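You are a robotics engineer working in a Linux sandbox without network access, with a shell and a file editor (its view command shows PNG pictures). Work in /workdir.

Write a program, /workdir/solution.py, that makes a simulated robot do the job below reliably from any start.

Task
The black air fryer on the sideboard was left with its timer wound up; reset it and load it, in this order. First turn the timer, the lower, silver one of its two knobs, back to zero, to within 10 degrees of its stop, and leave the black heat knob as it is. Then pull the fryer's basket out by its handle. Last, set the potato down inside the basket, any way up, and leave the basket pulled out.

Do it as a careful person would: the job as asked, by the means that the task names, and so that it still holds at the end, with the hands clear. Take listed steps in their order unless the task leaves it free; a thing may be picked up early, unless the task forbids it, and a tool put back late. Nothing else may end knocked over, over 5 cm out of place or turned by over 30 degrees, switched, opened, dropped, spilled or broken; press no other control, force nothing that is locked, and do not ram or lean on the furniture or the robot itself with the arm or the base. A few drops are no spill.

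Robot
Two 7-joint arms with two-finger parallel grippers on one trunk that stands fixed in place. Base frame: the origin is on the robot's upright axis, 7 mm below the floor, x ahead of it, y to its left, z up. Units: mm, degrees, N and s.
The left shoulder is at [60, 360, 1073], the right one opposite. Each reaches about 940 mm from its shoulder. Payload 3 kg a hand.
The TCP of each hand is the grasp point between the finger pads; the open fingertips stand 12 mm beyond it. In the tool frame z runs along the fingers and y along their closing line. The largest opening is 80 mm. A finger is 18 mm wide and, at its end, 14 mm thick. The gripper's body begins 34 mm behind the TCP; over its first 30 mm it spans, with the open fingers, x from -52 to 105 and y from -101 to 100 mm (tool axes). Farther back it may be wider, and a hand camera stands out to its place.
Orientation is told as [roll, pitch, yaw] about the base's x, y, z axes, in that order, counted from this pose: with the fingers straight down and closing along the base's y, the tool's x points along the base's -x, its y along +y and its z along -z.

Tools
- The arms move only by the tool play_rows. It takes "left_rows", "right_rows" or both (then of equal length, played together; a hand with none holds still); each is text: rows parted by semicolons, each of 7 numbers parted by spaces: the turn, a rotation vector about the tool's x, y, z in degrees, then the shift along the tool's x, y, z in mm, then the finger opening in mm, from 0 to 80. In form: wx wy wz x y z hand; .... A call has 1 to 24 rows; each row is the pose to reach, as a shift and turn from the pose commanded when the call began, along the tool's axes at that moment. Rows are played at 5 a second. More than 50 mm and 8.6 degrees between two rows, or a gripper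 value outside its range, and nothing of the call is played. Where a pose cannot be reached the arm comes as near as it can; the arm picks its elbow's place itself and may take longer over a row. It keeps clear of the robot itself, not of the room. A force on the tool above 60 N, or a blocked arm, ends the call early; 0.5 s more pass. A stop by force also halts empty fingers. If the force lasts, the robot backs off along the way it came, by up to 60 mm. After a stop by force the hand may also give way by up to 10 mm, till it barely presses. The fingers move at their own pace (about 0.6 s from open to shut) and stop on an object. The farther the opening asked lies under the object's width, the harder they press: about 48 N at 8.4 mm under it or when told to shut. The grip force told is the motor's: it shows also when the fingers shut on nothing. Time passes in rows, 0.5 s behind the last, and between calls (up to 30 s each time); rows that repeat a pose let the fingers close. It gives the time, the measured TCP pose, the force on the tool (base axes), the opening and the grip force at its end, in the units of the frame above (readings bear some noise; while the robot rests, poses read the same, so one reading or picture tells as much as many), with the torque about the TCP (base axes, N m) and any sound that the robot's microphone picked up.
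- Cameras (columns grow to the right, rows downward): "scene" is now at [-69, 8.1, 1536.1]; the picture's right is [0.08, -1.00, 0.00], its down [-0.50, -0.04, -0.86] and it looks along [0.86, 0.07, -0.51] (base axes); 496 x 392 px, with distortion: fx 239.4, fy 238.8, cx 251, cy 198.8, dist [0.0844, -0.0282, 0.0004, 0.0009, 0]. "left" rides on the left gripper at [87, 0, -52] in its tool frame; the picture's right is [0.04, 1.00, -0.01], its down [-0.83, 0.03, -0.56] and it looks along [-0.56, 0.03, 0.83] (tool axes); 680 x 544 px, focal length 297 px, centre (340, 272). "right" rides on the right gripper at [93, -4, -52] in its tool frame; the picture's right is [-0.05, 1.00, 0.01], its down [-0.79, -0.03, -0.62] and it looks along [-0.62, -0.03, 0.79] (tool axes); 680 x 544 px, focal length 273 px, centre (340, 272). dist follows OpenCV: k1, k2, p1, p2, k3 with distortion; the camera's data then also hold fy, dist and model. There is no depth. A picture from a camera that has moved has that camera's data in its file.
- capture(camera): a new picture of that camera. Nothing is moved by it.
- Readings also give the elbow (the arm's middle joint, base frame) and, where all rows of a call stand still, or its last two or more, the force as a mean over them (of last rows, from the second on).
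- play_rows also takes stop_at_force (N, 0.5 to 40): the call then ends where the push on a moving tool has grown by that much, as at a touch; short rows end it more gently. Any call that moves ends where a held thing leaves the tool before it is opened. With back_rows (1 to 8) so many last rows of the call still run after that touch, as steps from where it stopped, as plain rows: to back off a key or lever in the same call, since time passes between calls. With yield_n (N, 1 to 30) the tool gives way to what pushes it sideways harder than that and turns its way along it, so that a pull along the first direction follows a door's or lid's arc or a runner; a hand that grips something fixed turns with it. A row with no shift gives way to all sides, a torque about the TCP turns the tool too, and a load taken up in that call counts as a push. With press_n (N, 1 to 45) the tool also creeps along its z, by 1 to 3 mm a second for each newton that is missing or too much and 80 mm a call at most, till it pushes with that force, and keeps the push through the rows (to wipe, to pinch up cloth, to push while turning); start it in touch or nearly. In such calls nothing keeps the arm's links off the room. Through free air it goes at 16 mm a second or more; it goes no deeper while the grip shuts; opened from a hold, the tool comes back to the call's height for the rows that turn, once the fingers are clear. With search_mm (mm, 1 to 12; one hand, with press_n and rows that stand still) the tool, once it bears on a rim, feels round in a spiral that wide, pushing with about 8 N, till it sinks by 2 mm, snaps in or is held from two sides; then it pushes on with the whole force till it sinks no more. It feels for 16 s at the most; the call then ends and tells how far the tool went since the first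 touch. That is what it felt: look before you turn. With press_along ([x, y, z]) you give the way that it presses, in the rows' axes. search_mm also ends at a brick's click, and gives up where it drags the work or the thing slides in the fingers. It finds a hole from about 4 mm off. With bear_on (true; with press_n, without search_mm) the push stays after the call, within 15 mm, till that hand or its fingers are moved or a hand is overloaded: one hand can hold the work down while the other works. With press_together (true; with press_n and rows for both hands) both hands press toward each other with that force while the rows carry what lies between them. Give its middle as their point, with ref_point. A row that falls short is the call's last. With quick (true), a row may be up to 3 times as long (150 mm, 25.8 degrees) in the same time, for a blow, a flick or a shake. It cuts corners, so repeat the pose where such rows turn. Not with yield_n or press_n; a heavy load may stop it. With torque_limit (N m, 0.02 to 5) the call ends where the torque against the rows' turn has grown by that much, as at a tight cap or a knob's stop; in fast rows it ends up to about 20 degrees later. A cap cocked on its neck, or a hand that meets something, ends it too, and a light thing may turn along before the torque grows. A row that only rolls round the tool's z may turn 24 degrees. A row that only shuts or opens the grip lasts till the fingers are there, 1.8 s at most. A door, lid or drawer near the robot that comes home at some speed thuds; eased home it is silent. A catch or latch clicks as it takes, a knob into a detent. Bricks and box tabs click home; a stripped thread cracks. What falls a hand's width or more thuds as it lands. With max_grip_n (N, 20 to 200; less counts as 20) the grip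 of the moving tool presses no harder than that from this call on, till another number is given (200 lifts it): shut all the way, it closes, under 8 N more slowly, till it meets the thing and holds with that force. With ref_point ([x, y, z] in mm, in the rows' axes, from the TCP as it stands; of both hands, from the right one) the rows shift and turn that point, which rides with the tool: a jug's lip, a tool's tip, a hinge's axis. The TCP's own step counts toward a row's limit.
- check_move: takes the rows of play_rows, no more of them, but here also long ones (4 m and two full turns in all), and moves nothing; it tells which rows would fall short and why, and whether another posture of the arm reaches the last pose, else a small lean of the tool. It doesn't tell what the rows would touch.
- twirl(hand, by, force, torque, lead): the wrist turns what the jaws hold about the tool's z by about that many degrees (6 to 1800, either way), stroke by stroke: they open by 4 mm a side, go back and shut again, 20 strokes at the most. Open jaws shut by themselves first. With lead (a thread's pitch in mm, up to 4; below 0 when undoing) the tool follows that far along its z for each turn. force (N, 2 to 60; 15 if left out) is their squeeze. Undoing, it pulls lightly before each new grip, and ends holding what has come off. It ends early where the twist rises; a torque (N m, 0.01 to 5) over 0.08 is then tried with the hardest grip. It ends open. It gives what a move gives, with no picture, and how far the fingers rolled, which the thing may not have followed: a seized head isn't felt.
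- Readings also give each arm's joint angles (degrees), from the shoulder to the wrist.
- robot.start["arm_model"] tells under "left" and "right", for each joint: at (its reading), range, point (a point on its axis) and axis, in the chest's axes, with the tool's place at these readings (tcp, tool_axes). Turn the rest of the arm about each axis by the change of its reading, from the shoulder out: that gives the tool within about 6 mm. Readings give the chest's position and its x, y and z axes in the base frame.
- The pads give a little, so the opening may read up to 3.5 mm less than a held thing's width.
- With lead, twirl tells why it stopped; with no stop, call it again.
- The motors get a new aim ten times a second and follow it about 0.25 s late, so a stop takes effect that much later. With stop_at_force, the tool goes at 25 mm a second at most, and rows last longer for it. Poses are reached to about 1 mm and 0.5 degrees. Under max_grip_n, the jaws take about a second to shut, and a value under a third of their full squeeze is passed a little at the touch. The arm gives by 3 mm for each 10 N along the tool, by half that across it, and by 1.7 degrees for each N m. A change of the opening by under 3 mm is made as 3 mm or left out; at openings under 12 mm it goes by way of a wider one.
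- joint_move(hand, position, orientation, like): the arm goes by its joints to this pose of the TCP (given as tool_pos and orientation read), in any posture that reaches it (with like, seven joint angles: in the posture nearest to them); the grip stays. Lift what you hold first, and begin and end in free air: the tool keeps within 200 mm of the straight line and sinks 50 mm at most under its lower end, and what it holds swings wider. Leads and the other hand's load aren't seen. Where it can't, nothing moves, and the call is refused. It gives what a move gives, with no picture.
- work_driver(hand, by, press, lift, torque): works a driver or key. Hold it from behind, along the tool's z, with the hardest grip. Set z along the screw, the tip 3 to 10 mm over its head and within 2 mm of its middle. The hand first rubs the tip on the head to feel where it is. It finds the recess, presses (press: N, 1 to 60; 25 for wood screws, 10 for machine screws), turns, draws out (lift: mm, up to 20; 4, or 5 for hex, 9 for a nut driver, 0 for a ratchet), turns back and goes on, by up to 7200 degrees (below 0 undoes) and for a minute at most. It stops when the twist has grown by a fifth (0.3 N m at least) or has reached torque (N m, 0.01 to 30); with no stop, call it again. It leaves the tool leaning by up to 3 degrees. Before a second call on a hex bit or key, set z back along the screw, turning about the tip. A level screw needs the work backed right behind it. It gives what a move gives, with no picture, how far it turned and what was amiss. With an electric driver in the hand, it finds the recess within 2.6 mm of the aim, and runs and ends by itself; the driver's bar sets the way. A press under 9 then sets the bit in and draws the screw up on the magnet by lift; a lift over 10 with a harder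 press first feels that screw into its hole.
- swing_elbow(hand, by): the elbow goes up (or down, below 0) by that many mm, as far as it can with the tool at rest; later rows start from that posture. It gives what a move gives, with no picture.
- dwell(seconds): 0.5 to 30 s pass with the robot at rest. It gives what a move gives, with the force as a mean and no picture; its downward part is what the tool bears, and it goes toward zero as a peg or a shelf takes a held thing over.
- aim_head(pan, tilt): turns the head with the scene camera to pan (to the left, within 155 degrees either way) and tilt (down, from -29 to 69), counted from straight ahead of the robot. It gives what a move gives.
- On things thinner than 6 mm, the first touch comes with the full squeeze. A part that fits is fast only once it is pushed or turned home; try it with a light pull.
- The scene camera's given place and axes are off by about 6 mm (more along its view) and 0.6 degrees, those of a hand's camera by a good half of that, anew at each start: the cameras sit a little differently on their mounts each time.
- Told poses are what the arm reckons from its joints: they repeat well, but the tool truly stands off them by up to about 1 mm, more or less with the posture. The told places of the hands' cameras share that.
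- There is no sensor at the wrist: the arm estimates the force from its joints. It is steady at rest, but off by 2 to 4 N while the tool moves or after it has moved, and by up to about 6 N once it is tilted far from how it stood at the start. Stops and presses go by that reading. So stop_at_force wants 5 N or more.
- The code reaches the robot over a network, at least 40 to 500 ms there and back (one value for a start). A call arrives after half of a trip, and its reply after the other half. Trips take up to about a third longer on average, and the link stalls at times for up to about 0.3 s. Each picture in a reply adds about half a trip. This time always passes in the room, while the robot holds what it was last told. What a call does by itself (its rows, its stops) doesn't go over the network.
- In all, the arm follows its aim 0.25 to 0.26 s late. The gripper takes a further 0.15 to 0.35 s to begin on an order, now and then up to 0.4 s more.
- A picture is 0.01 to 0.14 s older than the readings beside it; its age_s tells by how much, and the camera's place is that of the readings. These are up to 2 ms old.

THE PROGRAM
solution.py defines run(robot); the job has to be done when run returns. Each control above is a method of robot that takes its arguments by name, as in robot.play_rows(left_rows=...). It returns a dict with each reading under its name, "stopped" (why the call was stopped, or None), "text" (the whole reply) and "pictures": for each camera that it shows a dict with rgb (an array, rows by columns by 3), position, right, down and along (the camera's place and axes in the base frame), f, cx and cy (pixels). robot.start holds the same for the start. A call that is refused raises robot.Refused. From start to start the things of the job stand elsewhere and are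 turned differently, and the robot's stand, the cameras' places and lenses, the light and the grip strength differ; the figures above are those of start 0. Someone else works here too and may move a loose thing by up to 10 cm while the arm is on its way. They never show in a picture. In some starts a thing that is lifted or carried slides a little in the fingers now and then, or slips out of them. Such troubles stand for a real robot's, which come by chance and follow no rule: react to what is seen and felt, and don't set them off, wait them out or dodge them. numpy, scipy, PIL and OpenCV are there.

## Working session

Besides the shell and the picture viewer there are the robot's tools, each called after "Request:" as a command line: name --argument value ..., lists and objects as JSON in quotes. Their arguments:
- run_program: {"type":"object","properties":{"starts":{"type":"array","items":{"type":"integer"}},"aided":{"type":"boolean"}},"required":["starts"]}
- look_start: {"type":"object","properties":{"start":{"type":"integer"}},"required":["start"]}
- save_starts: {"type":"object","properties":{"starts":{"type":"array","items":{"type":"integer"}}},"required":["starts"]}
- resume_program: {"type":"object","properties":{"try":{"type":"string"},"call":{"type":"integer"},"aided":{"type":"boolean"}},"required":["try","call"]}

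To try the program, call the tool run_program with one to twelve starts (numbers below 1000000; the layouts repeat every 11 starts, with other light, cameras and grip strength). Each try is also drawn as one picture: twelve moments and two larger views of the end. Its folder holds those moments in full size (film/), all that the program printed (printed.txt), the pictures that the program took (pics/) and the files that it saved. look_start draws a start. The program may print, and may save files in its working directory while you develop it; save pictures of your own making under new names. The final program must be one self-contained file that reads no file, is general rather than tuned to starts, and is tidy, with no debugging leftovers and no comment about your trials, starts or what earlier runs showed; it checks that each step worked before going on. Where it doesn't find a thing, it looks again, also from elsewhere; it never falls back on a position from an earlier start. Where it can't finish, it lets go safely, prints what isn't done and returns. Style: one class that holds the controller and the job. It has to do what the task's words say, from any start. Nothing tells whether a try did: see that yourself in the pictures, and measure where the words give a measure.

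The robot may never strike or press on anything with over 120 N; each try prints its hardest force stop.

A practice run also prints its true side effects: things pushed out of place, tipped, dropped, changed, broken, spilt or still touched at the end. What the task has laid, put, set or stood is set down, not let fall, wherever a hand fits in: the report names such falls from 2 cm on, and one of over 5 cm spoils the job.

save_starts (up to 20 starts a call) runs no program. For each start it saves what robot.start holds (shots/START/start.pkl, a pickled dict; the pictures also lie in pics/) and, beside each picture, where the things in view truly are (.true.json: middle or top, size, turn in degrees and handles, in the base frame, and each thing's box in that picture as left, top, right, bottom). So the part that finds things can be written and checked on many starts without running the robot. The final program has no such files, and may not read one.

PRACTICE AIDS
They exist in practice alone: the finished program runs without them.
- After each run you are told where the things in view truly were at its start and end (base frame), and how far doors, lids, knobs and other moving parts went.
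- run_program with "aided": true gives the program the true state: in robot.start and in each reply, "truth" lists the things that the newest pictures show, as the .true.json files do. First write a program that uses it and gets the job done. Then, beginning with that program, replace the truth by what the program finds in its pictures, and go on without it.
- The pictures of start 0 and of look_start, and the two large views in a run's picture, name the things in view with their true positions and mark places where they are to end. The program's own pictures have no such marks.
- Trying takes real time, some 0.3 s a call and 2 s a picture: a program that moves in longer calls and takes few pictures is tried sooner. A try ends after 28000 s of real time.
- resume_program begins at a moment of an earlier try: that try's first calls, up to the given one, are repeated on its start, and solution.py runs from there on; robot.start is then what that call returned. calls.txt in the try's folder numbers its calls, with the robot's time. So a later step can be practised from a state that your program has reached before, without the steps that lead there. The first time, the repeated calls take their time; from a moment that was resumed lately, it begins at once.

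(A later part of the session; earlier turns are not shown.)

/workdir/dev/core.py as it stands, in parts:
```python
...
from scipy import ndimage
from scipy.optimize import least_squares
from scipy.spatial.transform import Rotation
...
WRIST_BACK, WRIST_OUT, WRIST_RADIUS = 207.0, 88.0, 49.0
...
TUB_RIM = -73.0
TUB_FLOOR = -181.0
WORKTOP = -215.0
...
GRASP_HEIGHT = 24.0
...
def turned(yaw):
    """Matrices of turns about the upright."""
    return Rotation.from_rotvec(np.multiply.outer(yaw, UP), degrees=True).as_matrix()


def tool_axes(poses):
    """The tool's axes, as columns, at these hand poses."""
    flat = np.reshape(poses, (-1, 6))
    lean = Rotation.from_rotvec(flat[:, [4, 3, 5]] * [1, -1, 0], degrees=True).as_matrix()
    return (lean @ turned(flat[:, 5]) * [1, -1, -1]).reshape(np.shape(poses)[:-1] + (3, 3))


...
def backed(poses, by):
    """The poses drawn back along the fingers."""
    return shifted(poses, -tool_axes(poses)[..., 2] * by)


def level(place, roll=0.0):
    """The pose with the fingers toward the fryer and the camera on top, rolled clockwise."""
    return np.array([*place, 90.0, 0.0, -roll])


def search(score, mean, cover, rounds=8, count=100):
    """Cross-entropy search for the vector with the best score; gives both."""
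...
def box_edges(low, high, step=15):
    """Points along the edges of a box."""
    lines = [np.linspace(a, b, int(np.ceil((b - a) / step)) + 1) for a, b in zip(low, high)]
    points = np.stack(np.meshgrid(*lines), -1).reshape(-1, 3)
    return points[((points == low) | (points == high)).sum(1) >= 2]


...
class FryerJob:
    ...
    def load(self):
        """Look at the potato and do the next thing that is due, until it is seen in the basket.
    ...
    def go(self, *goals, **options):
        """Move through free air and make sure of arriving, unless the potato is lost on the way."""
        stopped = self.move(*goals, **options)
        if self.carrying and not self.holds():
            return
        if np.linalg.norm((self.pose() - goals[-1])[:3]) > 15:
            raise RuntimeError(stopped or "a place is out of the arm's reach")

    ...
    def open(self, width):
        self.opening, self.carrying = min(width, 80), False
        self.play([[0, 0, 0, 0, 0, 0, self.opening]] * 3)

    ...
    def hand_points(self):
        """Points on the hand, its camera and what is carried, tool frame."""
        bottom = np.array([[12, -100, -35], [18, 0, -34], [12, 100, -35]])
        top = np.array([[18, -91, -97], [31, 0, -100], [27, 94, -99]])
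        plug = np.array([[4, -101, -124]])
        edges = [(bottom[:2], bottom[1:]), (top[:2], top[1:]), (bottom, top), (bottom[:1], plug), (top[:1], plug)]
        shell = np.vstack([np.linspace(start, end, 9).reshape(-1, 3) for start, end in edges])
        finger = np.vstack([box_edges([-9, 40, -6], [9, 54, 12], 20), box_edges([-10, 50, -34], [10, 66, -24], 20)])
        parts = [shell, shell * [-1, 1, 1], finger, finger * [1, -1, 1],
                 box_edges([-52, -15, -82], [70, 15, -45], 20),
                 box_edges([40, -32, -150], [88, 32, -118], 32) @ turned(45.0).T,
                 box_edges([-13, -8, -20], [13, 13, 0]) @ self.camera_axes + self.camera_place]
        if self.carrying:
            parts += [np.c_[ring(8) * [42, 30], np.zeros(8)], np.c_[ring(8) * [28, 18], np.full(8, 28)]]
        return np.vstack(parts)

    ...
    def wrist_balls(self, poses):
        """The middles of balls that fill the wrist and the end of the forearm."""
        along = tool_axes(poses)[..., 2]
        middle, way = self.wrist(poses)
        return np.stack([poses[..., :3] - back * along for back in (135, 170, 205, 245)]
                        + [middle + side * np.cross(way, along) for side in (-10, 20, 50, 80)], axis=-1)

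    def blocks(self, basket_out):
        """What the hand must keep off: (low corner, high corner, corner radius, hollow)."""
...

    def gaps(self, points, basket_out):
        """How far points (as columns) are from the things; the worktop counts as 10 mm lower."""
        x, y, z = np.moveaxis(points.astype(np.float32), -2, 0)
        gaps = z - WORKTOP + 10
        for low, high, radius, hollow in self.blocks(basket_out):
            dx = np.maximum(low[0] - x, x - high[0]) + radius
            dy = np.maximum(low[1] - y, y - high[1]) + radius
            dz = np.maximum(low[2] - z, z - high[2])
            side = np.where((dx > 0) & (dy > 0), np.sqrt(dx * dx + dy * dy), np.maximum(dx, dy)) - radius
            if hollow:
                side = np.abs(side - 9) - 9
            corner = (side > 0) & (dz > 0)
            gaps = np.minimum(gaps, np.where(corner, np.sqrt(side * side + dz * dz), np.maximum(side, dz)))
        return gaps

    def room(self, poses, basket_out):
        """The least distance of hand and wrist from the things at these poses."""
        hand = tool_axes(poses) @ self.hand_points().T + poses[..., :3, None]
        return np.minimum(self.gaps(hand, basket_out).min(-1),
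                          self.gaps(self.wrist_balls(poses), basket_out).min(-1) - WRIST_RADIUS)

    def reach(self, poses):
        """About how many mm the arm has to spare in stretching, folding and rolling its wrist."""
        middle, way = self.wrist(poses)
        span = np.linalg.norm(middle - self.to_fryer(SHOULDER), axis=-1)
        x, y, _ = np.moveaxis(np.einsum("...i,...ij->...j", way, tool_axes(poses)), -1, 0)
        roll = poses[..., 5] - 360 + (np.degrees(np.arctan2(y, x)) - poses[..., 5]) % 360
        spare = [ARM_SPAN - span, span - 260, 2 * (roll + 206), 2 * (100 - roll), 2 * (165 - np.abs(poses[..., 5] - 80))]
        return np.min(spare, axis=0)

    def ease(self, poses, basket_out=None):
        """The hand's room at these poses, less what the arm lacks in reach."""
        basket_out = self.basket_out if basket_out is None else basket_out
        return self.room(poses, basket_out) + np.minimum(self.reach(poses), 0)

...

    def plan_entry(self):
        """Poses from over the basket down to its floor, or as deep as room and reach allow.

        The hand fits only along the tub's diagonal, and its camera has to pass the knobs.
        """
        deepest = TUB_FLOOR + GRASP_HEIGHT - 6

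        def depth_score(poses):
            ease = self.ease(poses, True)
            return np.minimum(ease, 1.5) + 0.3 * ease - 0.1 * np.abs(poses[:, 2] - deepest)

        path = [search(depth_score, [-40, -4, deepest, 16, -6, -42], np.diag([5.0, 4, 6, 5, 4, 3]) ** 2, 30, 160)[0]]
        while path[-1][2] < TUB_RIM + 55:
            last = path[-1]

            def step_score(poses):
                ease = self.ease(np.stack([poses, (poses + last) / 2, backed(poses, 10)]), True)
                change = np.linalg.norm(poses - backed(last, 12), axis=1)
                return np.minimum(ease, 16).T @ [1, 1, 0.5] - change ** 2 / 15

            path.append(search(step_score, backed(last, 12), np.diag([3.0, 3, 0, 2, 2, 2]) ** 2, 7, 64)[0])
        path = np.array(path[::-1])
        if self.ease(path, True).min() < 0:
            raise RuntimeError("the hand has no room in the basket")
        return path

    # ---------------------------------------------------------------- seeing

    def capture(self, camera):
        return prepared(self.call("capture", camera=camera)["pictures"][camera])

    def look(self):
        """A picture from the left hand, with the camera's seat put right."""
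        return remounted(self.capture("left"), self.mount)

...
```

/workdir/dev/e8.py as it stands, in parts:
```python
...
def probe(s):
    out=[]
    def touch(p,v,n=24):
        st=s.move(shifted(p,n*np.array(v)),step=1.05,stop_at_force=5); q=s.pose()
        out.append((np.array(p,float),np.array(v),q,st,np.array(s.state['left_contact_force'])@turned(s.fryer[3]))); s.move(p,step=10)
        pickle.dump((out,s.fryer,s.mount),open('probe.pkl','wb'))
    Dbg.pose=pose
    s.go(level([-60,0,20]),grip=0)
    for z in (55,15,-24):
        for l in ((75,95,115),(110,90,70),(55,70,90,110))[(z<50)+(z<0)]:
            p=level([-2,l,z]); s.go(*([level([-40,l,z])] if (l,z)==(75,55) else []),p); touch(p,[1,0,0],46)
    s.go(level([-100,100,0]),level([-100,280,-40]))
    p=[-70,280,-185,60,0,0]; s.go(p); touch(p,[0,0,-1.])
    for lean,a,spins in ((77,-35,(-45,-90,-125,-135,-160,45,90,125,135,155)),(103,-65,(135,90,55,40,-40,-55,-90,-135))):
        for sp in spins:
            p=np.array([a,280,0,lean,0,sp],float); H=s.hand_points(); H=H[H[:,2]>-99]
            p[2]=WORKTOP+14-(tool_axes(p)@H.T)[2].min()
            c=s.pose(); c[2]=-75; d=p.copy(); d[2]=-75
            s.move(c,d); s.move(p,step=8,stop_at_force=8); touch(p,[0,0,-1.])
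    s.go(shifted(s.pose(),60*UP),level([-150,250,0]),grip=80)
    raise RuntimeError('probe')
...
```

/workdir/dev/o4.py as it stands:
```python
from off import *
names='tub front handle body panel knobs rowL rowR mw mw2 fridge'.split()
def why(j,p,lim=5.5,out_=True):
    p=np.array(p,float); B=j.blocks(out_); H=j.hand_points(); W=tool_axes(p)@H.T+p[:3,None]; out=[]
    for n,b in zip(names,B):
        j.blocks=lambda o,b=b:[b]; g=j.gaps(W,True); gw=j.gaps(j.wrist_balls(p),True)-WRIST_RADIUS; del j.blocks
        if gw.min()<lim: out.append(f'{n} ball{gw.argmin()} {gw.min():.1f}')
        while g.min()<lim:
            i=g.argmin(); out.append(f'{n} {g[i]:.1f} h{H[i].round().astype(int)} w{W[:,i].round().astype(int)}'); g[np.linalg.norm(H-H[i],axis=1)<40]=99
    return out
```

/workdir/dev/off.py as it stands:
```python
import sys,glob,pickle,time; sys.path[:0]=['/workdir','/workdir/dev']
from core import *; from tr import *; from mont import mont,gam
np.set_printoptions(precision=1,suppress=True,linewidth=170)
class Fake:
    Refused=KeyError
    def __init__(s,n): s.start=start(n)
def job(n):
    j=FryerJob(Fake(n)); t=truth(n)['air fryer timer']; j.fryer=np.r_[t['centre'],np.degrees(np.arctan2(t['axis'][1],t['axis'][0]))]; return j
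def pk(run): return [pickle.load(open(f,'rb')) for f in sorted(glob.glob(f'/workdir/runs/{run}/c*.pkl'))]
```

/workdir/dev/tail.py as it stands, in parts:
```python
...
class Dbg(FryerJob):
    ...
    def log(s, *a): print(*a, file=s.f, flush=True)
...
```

```bash
cd /workdir/dev; cat > o8.py <<'E'
from o4 import *
j=job(16); j.basket_out=True
for p in ([-62.6,-24.1,-75.7,22,-15,-41],[-47.4,-20.2,-102,22,-18,-46],[-38.9,-16.1,-120.2,22,-15,-48],[-32.6,-12.2,-137,22,-13,-49]): print([w for w in why(j,p,4) if w[:3] in('tub','fro')])
j=job(22); j.basket_out=j.carrying=True
for seed in ([-31.5,-.7,-132,30.8,-1.1,141.5],[-45.4,-13.5,-131.5,24.7,-8.8,35.6],[-47.6,34.7,-130.5,28.1,17.6,-28.1],[-32,-1,-136,30,-2.7,-37],[-45,-13,-131,25,-9,216]):
    p=np.array(seed,float); print()
    for z in (-146,-138,-130,-120,-105,-90):
        p[2]=z; p,v=search(lambda q:j.ease(q)-0.002*((q-p)**2).sum(1),p,np.diag([4.,4,0,3,3,3])**2,25,200); print(p,'%.1f'%j.ease(p),' '.join(sorted({w.split()[0]+('*' if 'ball' in w else '') for w in why(j,p,j.ease(p)+.5)})))
E
time python3 o8.py
```

```text
['front 0.8 h[-16  98 -51] w[-156  -77  -42]']
['tub 3.0 h[ 12 100 -35] w[-124  -88  -71]', 'front -2.3 h[-23  96 -83] w[-160  -47  -45]']
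['tub 3.3 h[-21  96 -75] w[-149  -48  -73]', 'front -3.2 h[-27  94 -99] w[-159  -37  -53]']
['tub 1.5 h[-27  94 -99] w[-153  -35  -72]', 'front 2.6 h[-27  94 -99] w[-153  -35  -72]']

[ -38.4   -0.4 -146.    27.    -3.   140.4] 0.3 front front* tub
[ -34.    -1.7 -138.    29.5   -1.9  141.6] 2.9 front front* handle* tub
[ -29.    -1.6 -130.    31.3   -2.7  140.7] 4.4 front front* handle* tub
[ -24.4    5.  -120.    33.1   -0.5  145.5] 5.9 handle* tub
[ -22.9    8.3 -105.    37.    -5.4  150.7] 7.6 handle* knobs tub
[-28.2   3.4 -90.   41.9 -14.6 148.6] 8.2 front handle* knobs tub

[ -39.8   -5.4 -146.    26.7   -4.5   35.5] -0.0 front* tub
[ -39.6   -2.7 -138.    27.    -3.    36.7] 2.3 body tub
[ -31.6    1.7 -130.    30.1   -2.2   41.3] 2.7 body front knobs tub
[ -26.1    1.9 -120.    32.6   -4.3   43.6] 3.5 body front knobs tub
[ -21.     0.2 -105.    38.1   -6.5   43.8] 3.9 body front handle* tub
[-17.4  -3.6 -90.   41.8 -10.6  44.7] 5.7 body front handle* tub

[ -47.9   30.3 -146.    26.7   14.   -22.1] -3.7 handle* tub
[ -48.6   30.6 -138.    27.5   16.   -29.3] 1.0 front* handle* tub
[ -47.5   34.9 -130.    28.2   17.9  -28.3] 3.5 body front* handle* tub
[ -44.5   33.6 -120.    31.1   20.8  -30.1] 3.5 body front* handle* panel tub
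[ -50.7   34.  -105.    33.3   21.5  -23.7] 3.8 knobs panel tub
[-46.4  36.  -90.   37.1  25.3 -26. ] 5.2 knobs panel tub

[ -38.3   -1.1 -146.    27.4   -2.4  -34.7] 0.2 front* tub
[ -33.1   -1.4 -138.    29.4   -2.9  -36.7] 1.8 body front* tub
[ -27.8   -2.4 -130.    31.8   -3.   -39.5] 2.8 body front* handle* tub
[ -22.3   -5.3 -120.    34.3   -4.2  -42.8] 3.8 body front* handle* tub
[ -21.7   -5.6 -105.    36.4  -10.3  -42.1] 6.1 body front front* tub
[-22.8   4.4 -90.   37.9   3.7 -42.9] 7.3 body front knobs tub

[ -44.8  -14.3 -146.    25.6   -9.3  220.5] -7.0 front tub
[ -38.5  -11.8 -138.    32.4   -6.7  219.8] -6.1 front handle* tub
[ -37.4  -12.2 -130.    34.8   -2.7  217.5] -5.7 front handle* tub
[ -35.3  -13.8 -120.    37.8   -0.7  216.8] -5.3 front handle* tub
[ -32.8   -9.8 -105.    40.5    5.8  218.6] -3.5 front tub
[-29.5  -4.1 -90.   30.8  -6.1 222.2] 5.9 body front tub
real	0m3.983s
user	0m3.607s
sys	0m0.561s
```

```bash
cd /workdir/dev; python3 - <<'E'
s=open('core.py').read()
a=s.index('    def plan_entry(self):'); b=s.index('    # ---------------------------------------------------------------- seeing')
s=s[:a]+'''    def plan_entry(self):
        """Poses on a curve from over the basket down to its floor, or as deep as room and reach allow.

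        The hand fits only along the tub's diagonal; its camera may go on either side.
        """
        deepest = TUB_FLOOR + GRASP_HEIGHT - 4
        share = np.linspace(0, 1, 20)[:, None]
        blend = [1, 3, 3, 1] * share ** np.arange(4) * (1 - share) ** np.arange(4)[::-1]

        def depth_score(poses):
            ease = self.ease(poses, True)
            return np.minimum(ease, 3) + 0.2 * ease - 0.12 * np.abs(poses[:, 2] - deepest)

        def curves(guides):
            return blend[:, :3] @ guides.reshape(-1, 3, 6) + blend[:, 3:] * end

        def curve_score(guides):
            ease = self.ease(curves(guides), True)
            return -2 * np.log(np.exp(-ease / 2).mean(1)) - ((guides - straight) ** 2).sum(1) / 2000

        spread = np.diag([5.0, 4, 6, 5, 4, 3]) ** 2
        ends = [search(depth_score, [-40, -2, deepest + 8, 18, -3, spin], spread, 30, 160) for spin in (-42, 138)]
        end = max(ends, key=lambda found: found[1])[0]
        straight = np.ravel([backed(end, (TUB_RIM + 65 - end[2]) * part) for part in (1, 0.42, 0.21)])
        path = curves(search(curve_score, straight, np.diag([4.0, 3, 0, 2.5, 2, 2] * 3) ** 2, 12, 96)[0])[0]
        if self.ease(path, True).min() < 0:
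            raise RuntimeError("the hand has no room in the basket")
        return path

'''+s[b:]
open('core.py','w').write(s)
E
cat > o8.py <<'E'
from o4 import *
for n in range(11,34):
    j=job(n); j.basket_out=j.carrying=True; t=time.time(); p=j.plan_entry(); t=time.time()-t
    q=np.vstack([np.linspace(a,b,6) for a,b in zip(p,p[1:])]); r=j.room(q,True)
    B=j.blocks(True); j.blocks=lambda o:B[5:6]; k=j.room(q,True).min()+3; del j.blocks
    print(n%11,'t %.1f min %.1f at %.0f end %.1f knob %.1f reach %.1f'%(t,r.min(),q[r.argmin(),2],r[-1],k,j.reach(q).min()),p[0],p[-1])
E
python3 o8.py
```

```text
Traceback (most recent call last):
  File "/workdir/dev/o8.py", line 3, in <module>
    j=job(n); j.basket_out=j.carrying=True; t=time.time(); p=j.plan_entry(); t=time.time()-t
                                                             ~~~~~~~~~~~~^^
  File "/workdir/dev/core.py", line 625, in plan_entry
    raise RuntimeError("the hand has no room in the basket")
RuntimeError: the hand has no room in the basket
```

```bash
cd /workdir/dev; sed -i 's/if self.ease(path, True).min() < 0:/if self.ease(path, True).min() < -99:/; s/\* 3) \*\* 2, 12, 96)/* 3) ** 2, 20, 160)/' core.py; sed -i 's/range(11,34)/range(11,23)/' o8.py; python3 o8.py
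```

```text
0 t 1.7 min 3.0 at -138 end 3.0 knob 7.6 reach -0.9 [-80.7   8.6 -25.   17.3  -1.9 132.8] [ -34.    -1.7 -137.7   29.6   -1.8  141.7]
1 t 1.7 min 6.0 at -158 end 7.6 knob 9.8 reach 137.8 [-73.4   0.7 -12.2  13.1  -0.  136.3] [ -41.3    0.4 -161.    13.2    2.3  137.4]
2 t 1.7 min 1.6 at -115 end 7.1 knob 7.8 reach 0.0 [-72.1   2.9 -11.9  11.2  -0.5 -39.4] [ -40.    -0.  -161.    12.7   -2.4  -43. ]
3 t 1.6 min 2.3 at -121 end 7.9 knob 7.2 reach -0.1 [-72.3   8.  -12.   15.5   1.1 -39.1] [ -38.4   -0.6 -161.    12.8   -2.8  -43.9]
4 t 1.6 min 5.2 at -158 end 5.2 knob 8.9 reach -0.2 [-75.8   4.4 -14.5  10.6  -5.7 134.1] [ -44.2   -8.2 -161.    15.7   -5.8  135.4]
5 t 1.6 min 6.6 at -136 end 7.7 knob 9.6 reach 42.2 [-70.1  -2.4 -12.6  13.9  -3.  136.4] [ -42.6    0.4 -161.    13.8    2.3  137.3]
6 t 1.7 min 3.4 at -121 end 5.5 knob 9.3 reach 0.0 [-75.2   7.  -12.8  12.4  -0.4 -37.8] [ -41.    -0.7 -161.    14.2   -2.7  -41.1]
7 t 1.7 min 5.4 at -155 end 8.7 knob 10.4 reach 13.9 [-76.5  -6.3 -11.3  13.4  -2.8 133.3] [ -43.8    0.1 -161.    11.8    2.1  136.1]
8 t 1.7 min 3.5 at -74 end 7.4 knob 9.1 reach 12.1 [-71.1  -2.6 -12.1  12.5   4.7 138.5] [ -41.     0.5 -161.    13.     2.4  137.6]
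9 t 1.6 min 6.3 at -155 end 9.6 knob 10.1 reach 0.1 [-76.1  -2.  -11.1  14.5  -3.1 135.4] [ -46.5   -0.1 -161.    11.4    2.   135.2]
10 t 1.6 min 3.6 at -106 end 9.1 knob 7.9 reach -0.5 [-78.3   5.8 -11.7   6.1  -3.5 131.5] [ -42.7   -1.1 -161.    12.6    0.9  135.2]
0 t 1.5 min -4.6 at -70 end 3.0 knob 16.4 reach -0.0 [-78.8  -2.6 -25.   20.4   0.4 134.9] [ -33.9   -1.8 -137.6   29.6   -1.9  141.6]
```

```bash
cd /workdir/dev; python3 - <<'E'
s=open('core.py').read()
a=s.index('    def plan_entry(self):'); b=s.index('    # ---------------------------------------------------------------- seeing')
s=s[:a]+'''    def plan_entry(self):
        """Poses on a curve from over the basket down to its floor, or as deep as room and reach allow.

        The hand fits only along the tub's diagonal, with its camera in the near corner.
        """
        share = np.linspace(0, 1, 24)[:, None]
        blend = [1, 3, 3, 1] * share ** np.arange(4) * (1 - share) ** np.arange(4)[::-1]
        end = [-42, 0, TUB_FLOOR + GRASP_HEIGHT - 4, 14, 0, SPIN]
        straight = np.array([backed(end, back) for back in (160, 70, 35, 0)])
        free = np.ones((4, 6), bool)
        free[:3, 2] = False

        def curves(changes):
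            guides = np.tile(straight, (len(changes), 1, 1))
            guides[:, free] += changes
            return blend @ guides

        def cost_and_slope(change):
            changes = change + 0.02 * np.eye(len(change) + 1, len(change), -1)
            paths = curves(changes)
            nearness = np.exp(-self.clearances(paths, True).astype(float)).sum(-1) + np.exp(-self.reach(paths) - 5)
            costs = np.logaddexp(0, np.log(nearness) / 2 + 3) ** 2
            costs = costs.mean(1) + DW * np.hypot(paths[:, -1, 2] - end[2], 1) + (changes ** 2).sum(1) / 20000
            return costs[0], (costs[1:] - costs[0]) / 0.02

        best = minimize(cost_and_slope, np.zeros(free.sum()), jac=True, method="L-BFGS-B", options={"maxiter": 80})
        path = curves(best.x[None])[0]
        if self.ease(path, True).min() < -99:
            raise RuntimeError("the hand has no room in the basket")
        return path

'''+s[b:]
a=s.index('    def gaps(self'); b=s.index('    def reach(self')
s=s[:a]+'''    def clearances(self, poses, basket_out):
        """How far each part of hand and wrist is from the things; the worktop counts as 10 mm lower."""
        balls = self.wrist_balls(poses)
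        points = np.concatenate([balls, tool_axes(poses) @ self.hand_points().T + poses[..., :3, None]], axis=-1)
        x, y, z = np.moveaxis(points.astype(np.float32), -2, 0)
        gaps = z - WORKTOP + 10
        for low, high, radius, hollow in self.blocks(basket_out):
            dx = np.maximum(low[0] - x, x - high[0]) + radius
            dy = np.maximum(low[1] - y, y - high[1]) + radius
            dz = np.maximum(low[2] - z, z - high[2])
            side = np.where((dx > 0) & (dy > 0), np.sqrt(dx * dx + dy * dy), np.maximum(dx, dy)) - radius
            if hollow:
                side = np.abs(side - 9) - 9
            corner = (side > 0) & (dz > 0)
            gaps = np.minimum(gaps, np.where(corner, np.sqrt(side * side + dz * dz), np.maximum(side, dz)))
        gaps[..., :balls.shape[-1]] -= WRIST_RADIUS
        return gaps

    def room(self, poses, basket_out):
        return self.clearances(poses, basket_out).min(-1)

'''+s[b:]
s=s.replace("import least_squares","import least_squares, minimize").replace("UP = np","SPIN=136;DW=0.06\nUP = np")
open('core.py','w').write(s)
s=open('o4.py').read()
s=s.replace("g=j.gaps(W,True); gw=j.gaps(j.wrist_balls(p),True)-WRIST_RADIUS","g=j.clearances(p,True); gw,g=g[:8],g[8:]")
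open('o4.py','w').write(s)
E
cat > o8.py <<'E'
from o4 import *; import core
for n in (11,22,33,12,13,14,15,17,19,21):
  for core.SPIN in (136,-44):
    j=job(n); j.basket_out=j.carrying=True; t=time.time(); p=j.plan_entry(); t=time.time()-t
    q=np.vstack([np.linspace(a,b,6) for a,b in zip(p,p[1:])]); r=j.room(q,True)
    B=j.blocks(True); j.blocks=lambda o:B[5:6]; k=j.room(q[:-12],True).min()+3; del j.blocks
    print(n%11,'t %.1f min %.1f at %.0f end %.1f knob %.1f reach %.1f'%(t,r.min(),q[r.argmin(),2],r[-1],k,j.reach(q).min()),p[0],p[-1])
E
python3 o8.py
```

```text
0 t 1.8 min 3.6 at -136 end 3.6 knob 9.3 reach -2.2 [-66.9   1.   -5.8  24.2  -5.5 130.1] [ -32.9   -0.3 -136.2   29.2   -1.2  140.7]
0 t 1.4 min 1.9 at -104 end 3.5 knob 7.0 reach -2.2 [-85.4  -7.1  -5.8  30.9  -6.7 -44.8] [ -33.    -7.7 -127.3   26.   -11.7  -41.3]
0 t 0.8 min 2.7 at -84 end 3.2 knob 6.9 reach -3.1 [-68.9  11.6  -5.8  26.1   4.5 118.8] [ -35.    -3.1 -140.    27.5   -3.2  140.6]
0 t 1.2 min 1.5 at -103 end 3.6 knob 7.1 reach -1.1 [-81.1  -4.9  -5.8  32.2  -7.7 -41.2] [ -28.1   -4.9 -119.4   29.3   -8.6  -44.2]
0 t 0.8 min 3.1 at -130 end 3.6 knob 7.9 reach -2.3 [-65.4   7.8  -5.8  29.    1.8 122.7] [ -31.3   -2.6 -134.8   29.2   -3.3  139.7]
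0 t 1.3 min 2.0 at -103 end 4.0 knob 7.2 reach -1.4 [-87.5  -6.8  -5.8  29.1  -5.7 -44.3] [ -30.8   -7.3 -121.6   27.4  -11.3  -41.8]
1 t 1.7 min 5.7 at -136 end 6.0 knob 8.7 reach 137.7 [-75.9   4.5  -5.8  13.   -1.6 128.9] [ -41.6   -2.1 -161.    14.7    0.   135.7]
1 t 1.3 min 5.8 at -116 end 6.5 knob 9.7 reach 28.3 [-75.2  -3.2  -5.8   7.4  -1.9 -38.6] [ -36.1   -4.2 -160.9   13.8   -6.   -45. ]
2 t 0.9 min 1.7 at -83 end 4.5 knob 7.2 reach 6.3 [-90.7  19.5  -5.8   7.8  -8.8 122.2] [ -42.9   -6.8 -160.9   13.2   -2.6  133.9]
2 t 1.8 min 2.1 at -120 end 6.5 knob 8.5 reach 1.6 [-69.  -11.3  -5.8  22.5 -11.4 -32.2] [ -34.7   -4.1 -161.    14.4   -5.7  -43.9]
3 t 0.8 min 5.5 at -69 end 6.4 knob 8.6 reach 3.5 [-68.6   5.8  -5.8  21.    3.3 123.8] [ -41.9   -2.9 -161.    14.7   -0.4  135.1]
3 t 0.9 min 3.4 at -124 end 7.5 knob 9.1 reach 2.7 [-71.5  -9.7  -5.8  15.5  -6.9 -34.4] [ -34.7   -4.3 -160.9   14.4   -5.8  -44.7]
4 t 1.3 min 5.0 at -161 end 5.0 knob 10.0 reach -0.7 [-73.    3.9  -5.8  17.5  -5.1 129.5] [ -42.2   -8.  -160.5   15.9   -6.1  134.6]
4 t 0.9 min 4.5 at -160 end 4.5 knob 10.2 reach -1.3 [-82.4  -2.7  -5.8  15.9  -4.5 -37.2] [ -38.2   -8.3 -160.3   14.6   -9.8  -45. ]
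6 t 1.5 min 3.7 at -161 end 3.7 knob 8.1 reach 0.6 [-72.6   7.2  -5.8  17.6  -2.6 125.6] [ -39.8   -2.4 -160.9   16.5    0.4  137.5]
6 t 2.2 min 4.6 at -125 end 5.2 knob 10.1 reach 3.0 [-75.5  -6.   -5.8  14.7  -6.7 -35.4] [ -35.5   -6.7 -160.6   14.3   -8.2  -43.8]
8 t 0.9 min 5.6 at -92 end 5.7 knob 9.4 reach 25.3 [-69.3   5.8  -5.8  18.5   4.1 125.9] [ -42.5   -3.2 -161.    14.3   -0.5  135.4]
8 t 1.4 min 4.2 at -109 end 6.2 knob 8.9 reach 14.8 [-71.6  -6.9  -5.8  11.4  -6.9 -38.5] [ -35.6   -4.2 -160.9   14.1   -6.   -44.7]
10 t 1.4 min 4.3 at -75 end 7.8 knob 7.7 reach 7.6 [-75.5  16.5  -5.8  12.2   1.4 123.5] [ -42.8   -3.8 -161.    13.9   -2.   134.2]
10 t 1.1 min 2.2 at -115 end 8.0 knob 9.0 reach 2.9 [-69.  -14.5  -5.8  20.   -5.6 -30.7] [ -35.2   -3.  -161.    14.2   -4.4  -45. ]/workdir/dev/core.py:620: RuntimeWarning: overflow encountered in exp
  nearness = np.exp(-self.clearances(paths, True).astype(float)).sum(-1) + np.exp(-self.reach(paths) - 5)
/workdir/dev/core.py:623: RuntimeWarning: invalid value encountered in subtract
  return costs[0], (costs[1:] - costs[0]) / 0.02
```

```bash
cd /workdir; python3 - <<'E'
s=open('dev/e8.py').read()
a=s.index('    s.go(level([-60,0,20]),grip=0)'); b=s.index('    for lean,a,spins')
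s=s[:a]+'    s.go(level([-130,100,0]),level([-100,280,-40]),grip=0)\n'+s[b:]
s=s.replace("((77,-35,(-45,-90,-125,-135,-160,45,90,125,135,155)),(103,-65,(135,90,55,40,-40,-55,-90,-135)))","((60,-35,(-160,-148)),(77,-35,(-148,-160)),(95,-55,(-160,-148)))").replace("WORKTOP+14","WORKTOP+10")
open('dev/e9.py','w').write(s)
E
cat dev/core.py dev/tail.py dev/e9.py > solution.py; cd dev; python3 -c "
from off import *
for n in (2,13,24,35,3,14,25,36): print(n,job(n).camera_place)"
```

```text
2 [ 89.6  -2.7 -48.1]
13 [ 96.4  -2.8 -52.2]
24 [ 87.    4.7 -47.2]
35 [ 88.8   4.7 -47.4]
3 [ 90.9  -1.4 -51.1]
14 [ 92.6  -0.4 -51.6]
25 [ 87.4   3.2 -51.7]
36 [ 92.5   5.7 -52.4]
```

Request:
run_program --starts '[13,25]' --aided true

```text
start 13: the program ran to its end; ended at 108 s after 41 calls; force stops 0; side effects: none; picture: runs/014_start13/film.png
truly, at the start (base frame, mm): air fryer timer middle [789.0, -129.0, 1068.0], turned to 118.9 degrees (shut 0.0, open 270.0); air fryer basket middle [860.0, -139.0, 943.0], slid to 0.0 (shut 0.0, open 200.0); potato middle [724.0, -29.0, 872.0], turned -173.0 degrees; microwave power dial middle [726.0, 438.0, 1111.0], turned to 180.0 degrees (shut 0.0, open 180.0); microwave timer middle [726.0, 438.0, 1003.0], turned to 0.0 degrees (shut 0.0, open 240.0); air fryer heat dial middle [793.0, -129.0, 1128.0], turned to 150.0 degrees (shut 0.0, open 180.0); filter basket middle [914.0, 70.0, 1068.0], turned -94.0 degrees; memo magnet middle [434.0, -658.0, 1358.0], turned -94.0 degrees; freezer door middle [466.0, -662.0, 1413.0], turned to 0.0 degrees (shut 0.0, open 100.0); soda bottle cap middle [1020.0, 230.0, 1140.0], turned -86.0 degrees; lace runner middle [734.0, 247.0, 832.0], its own corners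 [[718.0, 958.0, 854.0], [634.0, -256.0, 610.0], [763.0, -265.0, 610.0], [848.0, 949.0, 854.0]], 92% lying open
truly, at the end (base frame, mm): air fryer timer middle [789.0, -129.0, 1068.0], turned to 103.1 degrees (shut 0.0, open 270.0); air fryer basket middle [860.0, -139.0, 943.0], slid to 0.0 (shut 0.0, open 200.0); potato middle [724.0, -29.0, 872.0], turned -173.0 degrees; air fryer heat dial middle [793.0, -129.0, 1128.0], turned to 150.0 degrees (shut 0.0, open 180.0); memo magnet middle [434.0, -658.0, 1358.0], turned -94.0 degrees; freezer door middle [466.0, -662.0, 1413.0], turned to 0.0 degrees (shut 0.0, open 100.0); filter basket middle [914.0, 70.0, 1068.0], turned -94.0 degrees; microwave power dial middle [726.0, 438.0, 1111.0], turned to 180.0 degrees (shut 0.0, open 180.0); sea view magnet middle [429.0, -727.0, 1452.0], turned -94.0 degrees; microwave timer middle [726.0, 438.0, 1003.0], turned to 0.0 degrees (shut 0.0, open 240.0); coffee carafe middle [906.0, 70.0, 939.0], turned -94.0 degrees; lace runner middle [734.0, 248.0, 832.0], its own corners [[718.0, 958.0, 854.0], [634.0, -256.0, 610.0], [763.0, -265.0, 610.0], [848.0, 949.0, 854.0]], 92% lying open; coffee maker switch middle [850.0, 24.0, 867.0], slid to -0.0 (shut 0.0, open 4.0)
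truly, parts that move: air fryer timer turns from 0 (shut) to 270 (open) degrees: 118.9 at the start, 103.1 to 118.9 on the way, 103.1 at the end; air fryer basket slides from 0 (shut) to 200 (open) mm: 0 at the start, 0 to 0 on the way, 0 at the end; microwave power dial turns from 0 (shut) to 180 (open) degrees: 180 at the start, 180 to 180 on the way, 180 at the end; microwave timer turns from 0 (shut) to 240 (open) degrees: 0 at the start, 0 to 0 on the way, 0 at the end; air fryer heat dial turns from 0 (shut) to 180 (open) degrees: 150 at the start, 150 to 150 on the way, 150 at the end; freezer door turns from 0 (shut) to 100 (open) degrees: 0 at the start, 0 to 0 on the way, 0 at the end; coffee maker switch slides from 0 (shut) to 4 (open) mm: -0 at the start, -0 to -0 on the way, -0 at the end; cutlery drawer slides from 0 (shut) to 340 (open) mm: 0 at the start, 0 to 0 on the way, 0 at the end
Cannot go on: probe
Not done: turning the timer to zero, pulling the basket out, setting the potato in the basket

start 25: the program ran to its end; ended at 97 s after 41 calls; force stops 0; side effects: none; picture: runs/014_start25/film.png
truly, at the start (base frame, mm): air fryer timer middle [795.0, -127.0, 1079.0], turned to 119.0 degrees (shut 0.0, open 270.0); air fryer basket middle [866.0, -137.0, 953.0], slid to 0.0 (shut 0.0, open 200.0); potato middle [722.0, -83.0, 882.0], turned -140.0 degrees; strawberry magnet middle [452.0, -503.0, 1440.0], turned -93.0 degrees; toucan magnet middle [453.0, -489.0, 1509.0], turned -93.0 degrees; sunflower magnet middle [448.0, -566.0, 1457.0], turned -93.0 degrees; flower magnet middle [453.0, -484.0, 1585.0], turned -93.0 degrees; blue plate magnet middle [448.0, -566.0, 1522.0], turned -93.0 degrees;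 leaf magnet middle [449.0, -553.0, 1585.0], turned -93.0 degrees; freezer door middle [477.0, -663.0, 1424.0], turned to 0.0 degrees (shut 0.0, open 100.0); air fryer heat dial middle [799.0, -128.0, 1139.0], turned to 150.0 degrees (shut 0.0, open 180.0); beach magnet middle [445.0, -660.0, 1478.0], turned -93.0 degrees
truly, at the end (base frame, mm): air fryer timer middle [795.0, -127.0, 1079.0], turned to 104.8 degrees (shut 0.0, open 270.0); air fryer basket middle [866.0, -137.0, 953.0], slid to 0.0 (shut 0.0, open 200.0); potato middle [722.0, -83.0, 882.0], turned -140.0 degrees; air fryer heat dial middle [799.0, -128.0, 1139.0], turned to 150.0 degrees (shut 0.0, open 180.0); filter basket middle [918.0, 73.0, 1079.0], turned -93.0 degrees; freezer door middle [477.0, -663.0, 1424.0], turned to 0.0 degrees (shut 0.0, open 100.0); microwave power dial middle [727.0, 439.0, 1122.0], turned to 180.0 degrees (shut 0.0, open 180.0); microwave timer middle [727.0, 439.0, 1014.0], turned to 0.0 degrees (shut 0.0, open 240.0); coffee carafe middle [910.0, 73.0, 957.0], turned -93.0 degrees; lace runner middle [736.0, 248.0, 842.0], its own corners [[713.0, 959.0, 864.0], [641.0, -256.0, 621.0], [771.0, -264.0, 621.0], [843.0, 951.0, 864.0]], 92% lying open; coffee maker switch middle [855.0, 26.0, 878.0], slid to -0.0 (shut 0.0, open 4.0)
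truly, parts that move: air fryer timer turns from 0 (shut) to 270 (open) degrees: 119 at the start, 104.8 to 119 on the way, 104.8 at the end; air fryer basket slides from 0 (shut) to 200 (open) mm: 0 at the start, 0 to 0 on the way, 0 at the end; freezer door turns from 0 (shut) to 100 (open) degrees: 0 at the start, 0 to 0 on the way, 0 at the end; air fryer heat dial turns from 0 (shut) to 180 (open) degrees: 150 at the start, 150 to 150 on the way, 150 at the end; coffee maker switch slides from 0 (shut) to 4 (open) mm: -0 at the start, -0 to -0 on the way, -0 at the end; microwave timer turns from 0 (shut) to 240 (open) degrees: 0 at the start, 0 to 0 on the way, 0 at the end; microwave power dial turns from 0 (shut) to 180 (open) degrees: 180 at the start, 180 to 180 on the way, 180 at the end; cutlery drawer slides from 0 (shut) to 340 (open) mm: 0 at the start, 0 to 0 on the way, 0 at the end
Cannot go on: probe
Not done: turning the timer to zero, pulling the basket out, setting the potato in the basket
```

```bash
cd /workdir/dev; cat > o7.py <<'E'
from off import *
for n in (13,25):
  out,fr,mt=pickle.load(open(f'/workdir/runs/014_start{n}/probe.pkl','rb'))
  j=job(n); print(j.fryer,fr,mt,j.camera_place,j.camera_place+mt[:3]@j.camera_axes); dz=fr[2]-j.fryer[2]; j.fryer=fr; j.mount=mt
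  H=j.hand_points(); H=H[H[:,2]>-99]
  for p,v,q,st,F in out:
        d=-tool_axes(q)[2]; print(q,bool(st),F,'dir',(100*d).round(1),'support %.1f model %.1f'%(q[2]-WORKTOP+dz,(H@d).max()),H[(H@d).argmax()].round())
E
python3 o7.py
```

```text
[ 789. -129. 1068.   -8.] [ 789.1 -129.1 1067.5   -7.8] [-3.1  5.   4.2 -0.1 -0.3  0.2] [ 96.4  -2.8 -52.2] [ 89.8  -5.9 -51.8]
[ -35.6  280.4 -158.    59.5   -0.1 -159.9] True [ 0.3 -1.2  5.8] dir [80.9 29.7 50.7] support 56.5 model 63.6 [114.  11. -63.]
[ -35.   280.3 -164.    59.8   -0.3 -147.9] True [-1.8  1.3  5.8] dir [73.  46.2 50.3] support 50.5 model 56.6 [114.  11. -63.]
[ -35.   279.9 -135.    76.5    0.1 -147.5] True [ 0.5 -0.3  4.4] dir [82.  52.2 23.4] support 79.5 model 84.6 [114.  11. -63.]
[ -35.1  279.7 -126.8   76.6    0.2 -159.9] True [1.4 3.2 6.6] dir [91.4 33.3 23.1] support 87.7 model 93.5 [114.  11. -63.]
[ -54.7  279.9 -102.7   94.9   -0.  -159.7] True [-0.2  0.8  6.3] dir [93.4 34.6 -8.6] support 111.8 model 116.0 [114.  11. -63.]
[ -54.8  280.1 -110.5   94.9    0.  -147.7] True [ 1.5 -0.6  8.1] dir [84.2 53.2 -8.6] support 104.0 model 107.5 [114.  11. -63.]
[ 795.  -127.  1079.    -7.5] [ 795.  -126.9 1079.9   -6.9] [-0.1  1.  -8.1 -0.3 -0.1  0.5] [ 87.4   3.2 -51.7] [ 91.1   3.3 -59. ]
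[ -34.7  280.6 -158.6   59.4   -0.2 -159.8] True [ 2.7 -0.3 -2.1] dir [80.7 29.9 50.9] support 57.3 model 57.5 [105.  16. -64.]
[ -34.7  280.3 -165.    59.5   -0.7 -148.1] True [ 1.2  0.  -2.1] dir [72.7 46.3 50.7] support 50.9 model 52.0 [ 94.  16. -47.]
[ -35.   280.1 -134.7   76.6   -0.  -147.9] True [ 5.   1.  -1.1] dir [82.4 51.7 23.1] support 81.2 model 80.6 [105.  16. -64.]
[ -35.4  279.9 -127.6   76.6    0.1 -159.7] True [ 3.7 -0.2 -1.1] dir [91.3 33.6 23.2] support 88.3 model 86.9 [105.  16. -64.]
[ -54.4  280.6 -102.6   94.9    0.4 -160.1] True [3.9 2.9 0. ] dir [93.8 33.6 -8.6] support 113.3 model 109.7 [105.  16. -64.]
[ -54.7  279.8 -110.7   94.9   -0.1 -148. ] True [ 4.   2.1 -0.9] dir [84.4 52.9 -8.5] support 105.2 model 103.0 [105.  16. -64.]
```

```bash
cd /workdir/dev; python3 - <<'E'
s=open('core.py').read()
a=s.index("        parts = [shell, shell * [-1, 1, 1]"); b=s.index("        if self.carrying:\n            parts +=")
s=s[:a]+'''        camera = Rotation.from_euler("y", -38, degrees=True).apply(box_edges([-26, -13, 0], [0, 13, 30], 10))
        parts = [shell, shell * [-1, 1, 1], finger, finger * [1, -1, 1], camera + [110, 0, -69],
                 box_edges([-52, -15, -82], [-30, 15, -45], 20), box_edges([35, -13, -88], [75, 13, -58], 20),
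                 box_edges([40, -32, -150], [88, 32, -118], 32) @ turned(45.0).T]
'''+s[b:]
open('core.py','w').write(s)
E
sed -i 's/(11,22,33,12,13,14,15,17,19,21)/(11,22,33,12,13,15,17,19)/' o8.py; python3 o8.py
```

```text
0 t 1.0 min 3.4 at -85 end 3.4 knob 6.4 reach -2.5 [-70.6  12.4  -5.8  22.6  -2.5 115.8] [ -32.    -2.  -135.2   29.    -2.6  139.8]
0 t 1.7 min 1.9 at -104 end 3.7 knob 8.1 reach -1.6 [-83.1  -6.3  -5.8  30.6  -7.1 -42.2] [ -31.4   -6.1 -125.5   27.3  -10.   -41.7]
0 t 1.0 min 3.4 at -85 end 3.4 knob 6.4 reach -2.5 [-70.6  12.4  -5.8  22.6  -2.5 115.8] [ -32.    -2.  -135.2   29.    -2.6  139.8]
0 t 1.7 min 1.9 at -104 end 3.7 knob 8.1 reach -1.6 [-83.1  -6.3  -5.8  30.6  -7.1 -42.2] [ -31.4   -6.1 -125.5   27.3  -10.   -41.7]
0 t 1.0 min 3.4 at -85 end 3.4 knob 6.4 reach -2.5 [-70.6  12.4  -5.8  22.6  -2.5 115.8] [ -32.    -2.  -135.2   29.    -2.6  139.8]
0 t 1.7 min 1.9 at -104 end 3.7 knob 8.1 reach -1.6 [-83.1  -6.3  -5.8  30.6  -7.1 -42.2] [ -31.4   -6.1 -125.5   27.3  -10.   -41.7]
1 t 1.4 min 3.4 at -83 end 5.9 knob 8.2 reach 132.6 [-84.8  12.   -5.8   6.   -3.1 124. ] [ -42.    -2.1 -160.9   14.1    0.4  135.4]
1 t 1.9 min 3.5 at -119 end 7.8 knob 8.9 reach 26.8 [-69.9  -6.4  -5.8  15.   -7.2 -35.4] [ -35.9   -3.5 -161.    13.9   -5.2  -44.7]
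2 t 1.0 min 3.4 at -83 end 5.9 knob 8.3 reach 5.7 [-84.6  12.   -5.8   5.9  -3.6 124.1] [ -42.3   -2.2 -160.9   14.     0.3  135.3]
2 t 1.5 min 3.4 at -124 end 8.0 knob 8.9 reach 2.9 [-70.6  -7.6  -5.8  15.1  -6.6 -35.1] [ -35.3   -3.7 -161.    14.1   -5.3  -44.6]
4 t 0.9 min 4.9 at -161 end 4.9 knob 8.4 reach -1.0 [-67.6   7.7  -5.8  20.4   0.5 123.3] [ -42.6   -8.7 -160.6   15.6   -6.4  134.4]
4 t 1.2 min 3.5 at -140 end 3.9 knob 8.4 reach -1.4 [-80.9  -9.   -5.8  19.7  -5.6 -33.1] [ -41.1  -12.2 -160.4   12.8  -12.4  -45.4]
6 t 0.9 min 3.9 at -83 end 5.4 knob 8.0 reach 1.1 [-82.3  15.2  -5.8   7.6  -9.4 123.1] [ -41.9   -4.7 -160.9   14.9   -2.1  134.8]
6 t 1.2 min 3.1 at -130 end 7.2 knob 9.2 reach 1.8 [-73.8  -6.8  -5.8  15.5  -7.2 -35.5] [ -35.8   -7.1 -161.    13.8   -8.2  -45.1]
8 t 1.0 min 3.3 at -83 end 5.9 knob 8.3 reach 21.9 [-84.2  11.2  -5.8   6.2  -3.1 124.5] [ -42.    -2.1 -160.9   14.2    0.3  135.3]
8 t 1.2 min 3.5 at -120 end 7.8 knob 8.9 reach 15.8 [-69.9  -6.5  -5.8  14.8  -7.2 -35.7] [ -35.6   -3.5 -161.    14.1   -5.2  -44.7]
```

```bash
cd /workdir/dev; cat > o9.py <<'E'
from o4 import *
j=job(13); j.basket_out=j.carrying=True
for seed in ([-42,-2,-161,14,0,135.5],[-36,-3,-161,14,-5,-44.6]):
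    p=np.array(seed,float); print()
    for z in (-160,-145,-130,-115,-100,-85,-70,-55):
        p[2]=z; p,v=search(lambda q:j.ease(q)-0.004*((q-p)**2).sum(1),p,np.diag([4.,4,0,3,3,3])**2,25,200); print(p,'%.1f'%j.ease(p),[w.split(' w')[0] for w in why(j,p,j.ease(p)+.3)])
E
python3 o9.py
```

```text
[ -41.7   -0.1 -160.    12.7    1.8  137.1] 7.6 ['tub 7.6 h[ -12 -100  -35]', 'tub 7.6 h[110  13 -69]', 'tub 7.6 h[ 21  96 -75]', 'body 7.6 h[-27  94 -99]']
[ -35.     1.1 -145.    20.3    2.4  138. ] 7.8 ['tub 7.8 h[110 -13 -69]', 'tub 7.8 h[ -12 -100  -35]', 'tub 7.8 h[-18 -91 -97]', 'tub 7.8 h[ 16  98 -51]', 'body 7.8 h[-23  96 -83]']
[ -30.6    1.8 -130.    25.6    2.6  138.7] 7.9 ['tub 7.9 h[-17 -92 -89]', 'tub 7.9 h[110  13 -69]', 'tub 7.9 h[-13 -99 -43]', 'tub 7.9 h[ 12 100 -35]', 'knobs 7.9 h[-28  59 -99]']
[ -22.     9.1 -115.    31.7    2.6  145.4] 9.1 ['tub 9.1 h[110  13 -69]', 'tub 9.1 h[ -12 -100  -35]', 'tub 9.1 h[  -8 -100  -80]', 'knobs 9.1 h[-52  15 -82]']
[ -24.     7.2 -100.    36.5    2.7  144.1] 8.5 ['tub 8.5 h[110  13 -69]', 'tub 8.5 h[  -9 -100  -68]', 'handle ball7 8.5', 'knobs 8.5 h[-52  15 -64]']
[-29.6   9.3 -85.   31.9  12.8 138.3] 9.3 ['tub 9.3 h[  -8 -100  -80]', 'front 9.3 h[110 -13 -69]', 'front 9.3 h[   8  -98 -117]', 'body 9.3 h[-12 100 -35]', 'knobs 9.3 h[-52  15 -45]']
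[-34.2   3.1 -70.   34.8   1.8 136.4] 9.0 ['front 9.0 h[ 18 -91 -97]', 'front 9.0 h[110 -13 -69]', 'knobs 9.0 h[-52  15 -45]', 'knobs 9.0 h[-15  50 -34]']
[-38.2   9.4 -55.   33.  -10.9 133.5] 12.8 ['tub 12.8 h[ 92  13 -45]', 'front 12.8 h[110 -13 -69]', 'body 12.8 h[-12 100 -35]', 'panel 12.8 h[-9 54 12]', 'knobs 12.8 h[-52  15 -45]']

[ -35.1   -5.3 -160.    14.5   -6.2  -44.9] 8.7 ['tub 8.7 h[-16 -93 -82]', 'tub 8.7 h[ 12 100 -35]', 'tub 8.7 h[110  13 -69]', 'tub 8.7 h[-27  94 -99]', 'front ball6 8.7', 'knobs ball0 8.7']
[ -38.7   -3.2 -145.    14.4   -4.6  -44.3] 8.7 ['tub 8.7 h[-15 -96 -66]', 'tub 8.7 h[-27  94 -99]', 'tub 8.7 h[ 21  96 -75]', 'body 8.7 h[ 96 -13 -80]', 'body 8.7 h[ 18 -91 -97]']
[ -47.9    1.5 -130.    10.3    0.2  -44.7] 6.5 ['front 6.5 h[-27  94 -99]', 'body 6.5 h[ 96 -13 -80]', 'body 6.7 h[ 16 -93 -82]', 'knobs 6.5 h[ 24 -46 -98]']
[ -50.    -5.9 -115.    11.2   -5.2  -47.2] 5.3 ['front 5.3 h[-23  96 -83]', 'body 5.3 h[110 -13 -69]', 'body 5.3 h[ 15 -96 -66]', 'knobs 5.3 h[ 23 -57 -98]']
[ -53.2   -9.9 -100.    11.8   -7.4  -45.6] 7.2 ['tub 7.2 h[ 12 100 -35]', 'front 7.2 h[-20  97 -67]', 'body 7.2 h[ 14 -97 -58]', 'body 7.2 h[110 -13 -69]']
[-52.2 -21.2 -85.   17.5  -9.8 -41.2] 10.5 ['tub 10.5 h[-12 100 -35]', 'front 10.5 h[-18  98 -59]', 'body 10.5 h[110 -13 -69]', 'body 10.5 h[  12 -100  -35]']
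[-52.5 -22.8 -70.   24.6 -14.  -36. ] 15.6 ['tub 15.6 h[ 9 54 12]', 'front 15.6 h[-16  98 -51]', 'body 15.6 h[110 -13 -69]', 'panel 15.6 h[ 92 -13 -45]', 'knobs 15.6 h[ 14 -62 -35]']
[-55.5 -19.7 -55.   27.7 -11.5 -34.3] 19.3 ['tub 19.3 h[ 9 54 12]', 'front 19.3 h[-14  99 -43]', 'panel 19.3 h[ 92 -13 -45]', 'knobs 19.3 h[ 75 -13 -58]', 'knobs 19.3 h[ 10 -66 -24]']
```

```bash
cd /workdir/dev; cat > o9.py <<'E'
from o4 import *
from scipy.optimize import minimize
j=job(13); j.basket_out=j.carrying=True
T=np.array([[-58,4,-15,33,2,138],[-36,4,-65,34,3,138],[-26,7,-95,34,4,142],[-24,6,-118,31,2.6,142],[-33,1.5,-140,22,2.6,139],[-41.7,0,-162,12.7,1.8,137]],float)
K=len(T); B=np.array([np.interp(np.linspace(0,K-1,41),np.arange(K),e) for e in np.eye(K)]).T; free=np.array([1,1,0,1,1,1.])
def each(p): return np.logaddexp(0,(np.log(np.exp(-1.5*j.clearances(p,True).astype(float)).sum(-1))/1.5+9)/1.5)**3
def f(v):
    v=v.reshape(K,6); p=B@(T+v*free); c=each(p+0.02*np.vstack([np.zeros(6),np.eye(6)])[:,None]); g=((c[1:]-c[0])/0.02).T
    return c[0].sum()+0.03*(v*v).sum(),((B.T@g+0.06*v)*free).ravel()
r=minimize(f,np.zeros(K*6),jac=True,method='L-BFGS-B',options=dict(maxiter=300)); P=(T+r.x.reshape(K,6)*free); P=(P*2).round()/2; print(P.tolist()); print(j.room(B@P,True))
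for n in (11,15,17): print(job(n).reach(P))
E
python3 o9.py
```

```text
[[-61.5, 4.5, -15.0, 31.0, 2.5, 136.0], [-42.5, 6.5, -65.0, 28.5, 4.0, 132.0], [-27.5, 6.5, -95.0, 32.0, 7.5, 139.0], [-24.0, 7.5, -118.0, 31.5, 5.0, 141.5], [-31.5, -0.0, -140.0, 24.5, 1.5, 137.0], [-41.0, -0.5, -162.0, 14.5, 1.0, 136.5]]
[15.9 13.6 11.5 11.   9.1 10.3  9.5  9.1  7.2  6.8  7.3  7.3  6.   5.9  7.8  7.2  7.7  7.6  7.5  7.5  7.6  7.6  7.6  7.7  7.7  7.6  7.5  7.4  7.3  6.9  7.1  6.7  6.6
  6.8  6.7  6.6  6.6  6.5  6.4  6.4  6.3]
[ 13.9  -3.3  -9.1  -9.  -17.6 -35.8]
[ 29.9  14.7   7.6   9.9   2.5 -13.9]
[39.2 24.4 18.1 20.4 12.8 -3.8]
```

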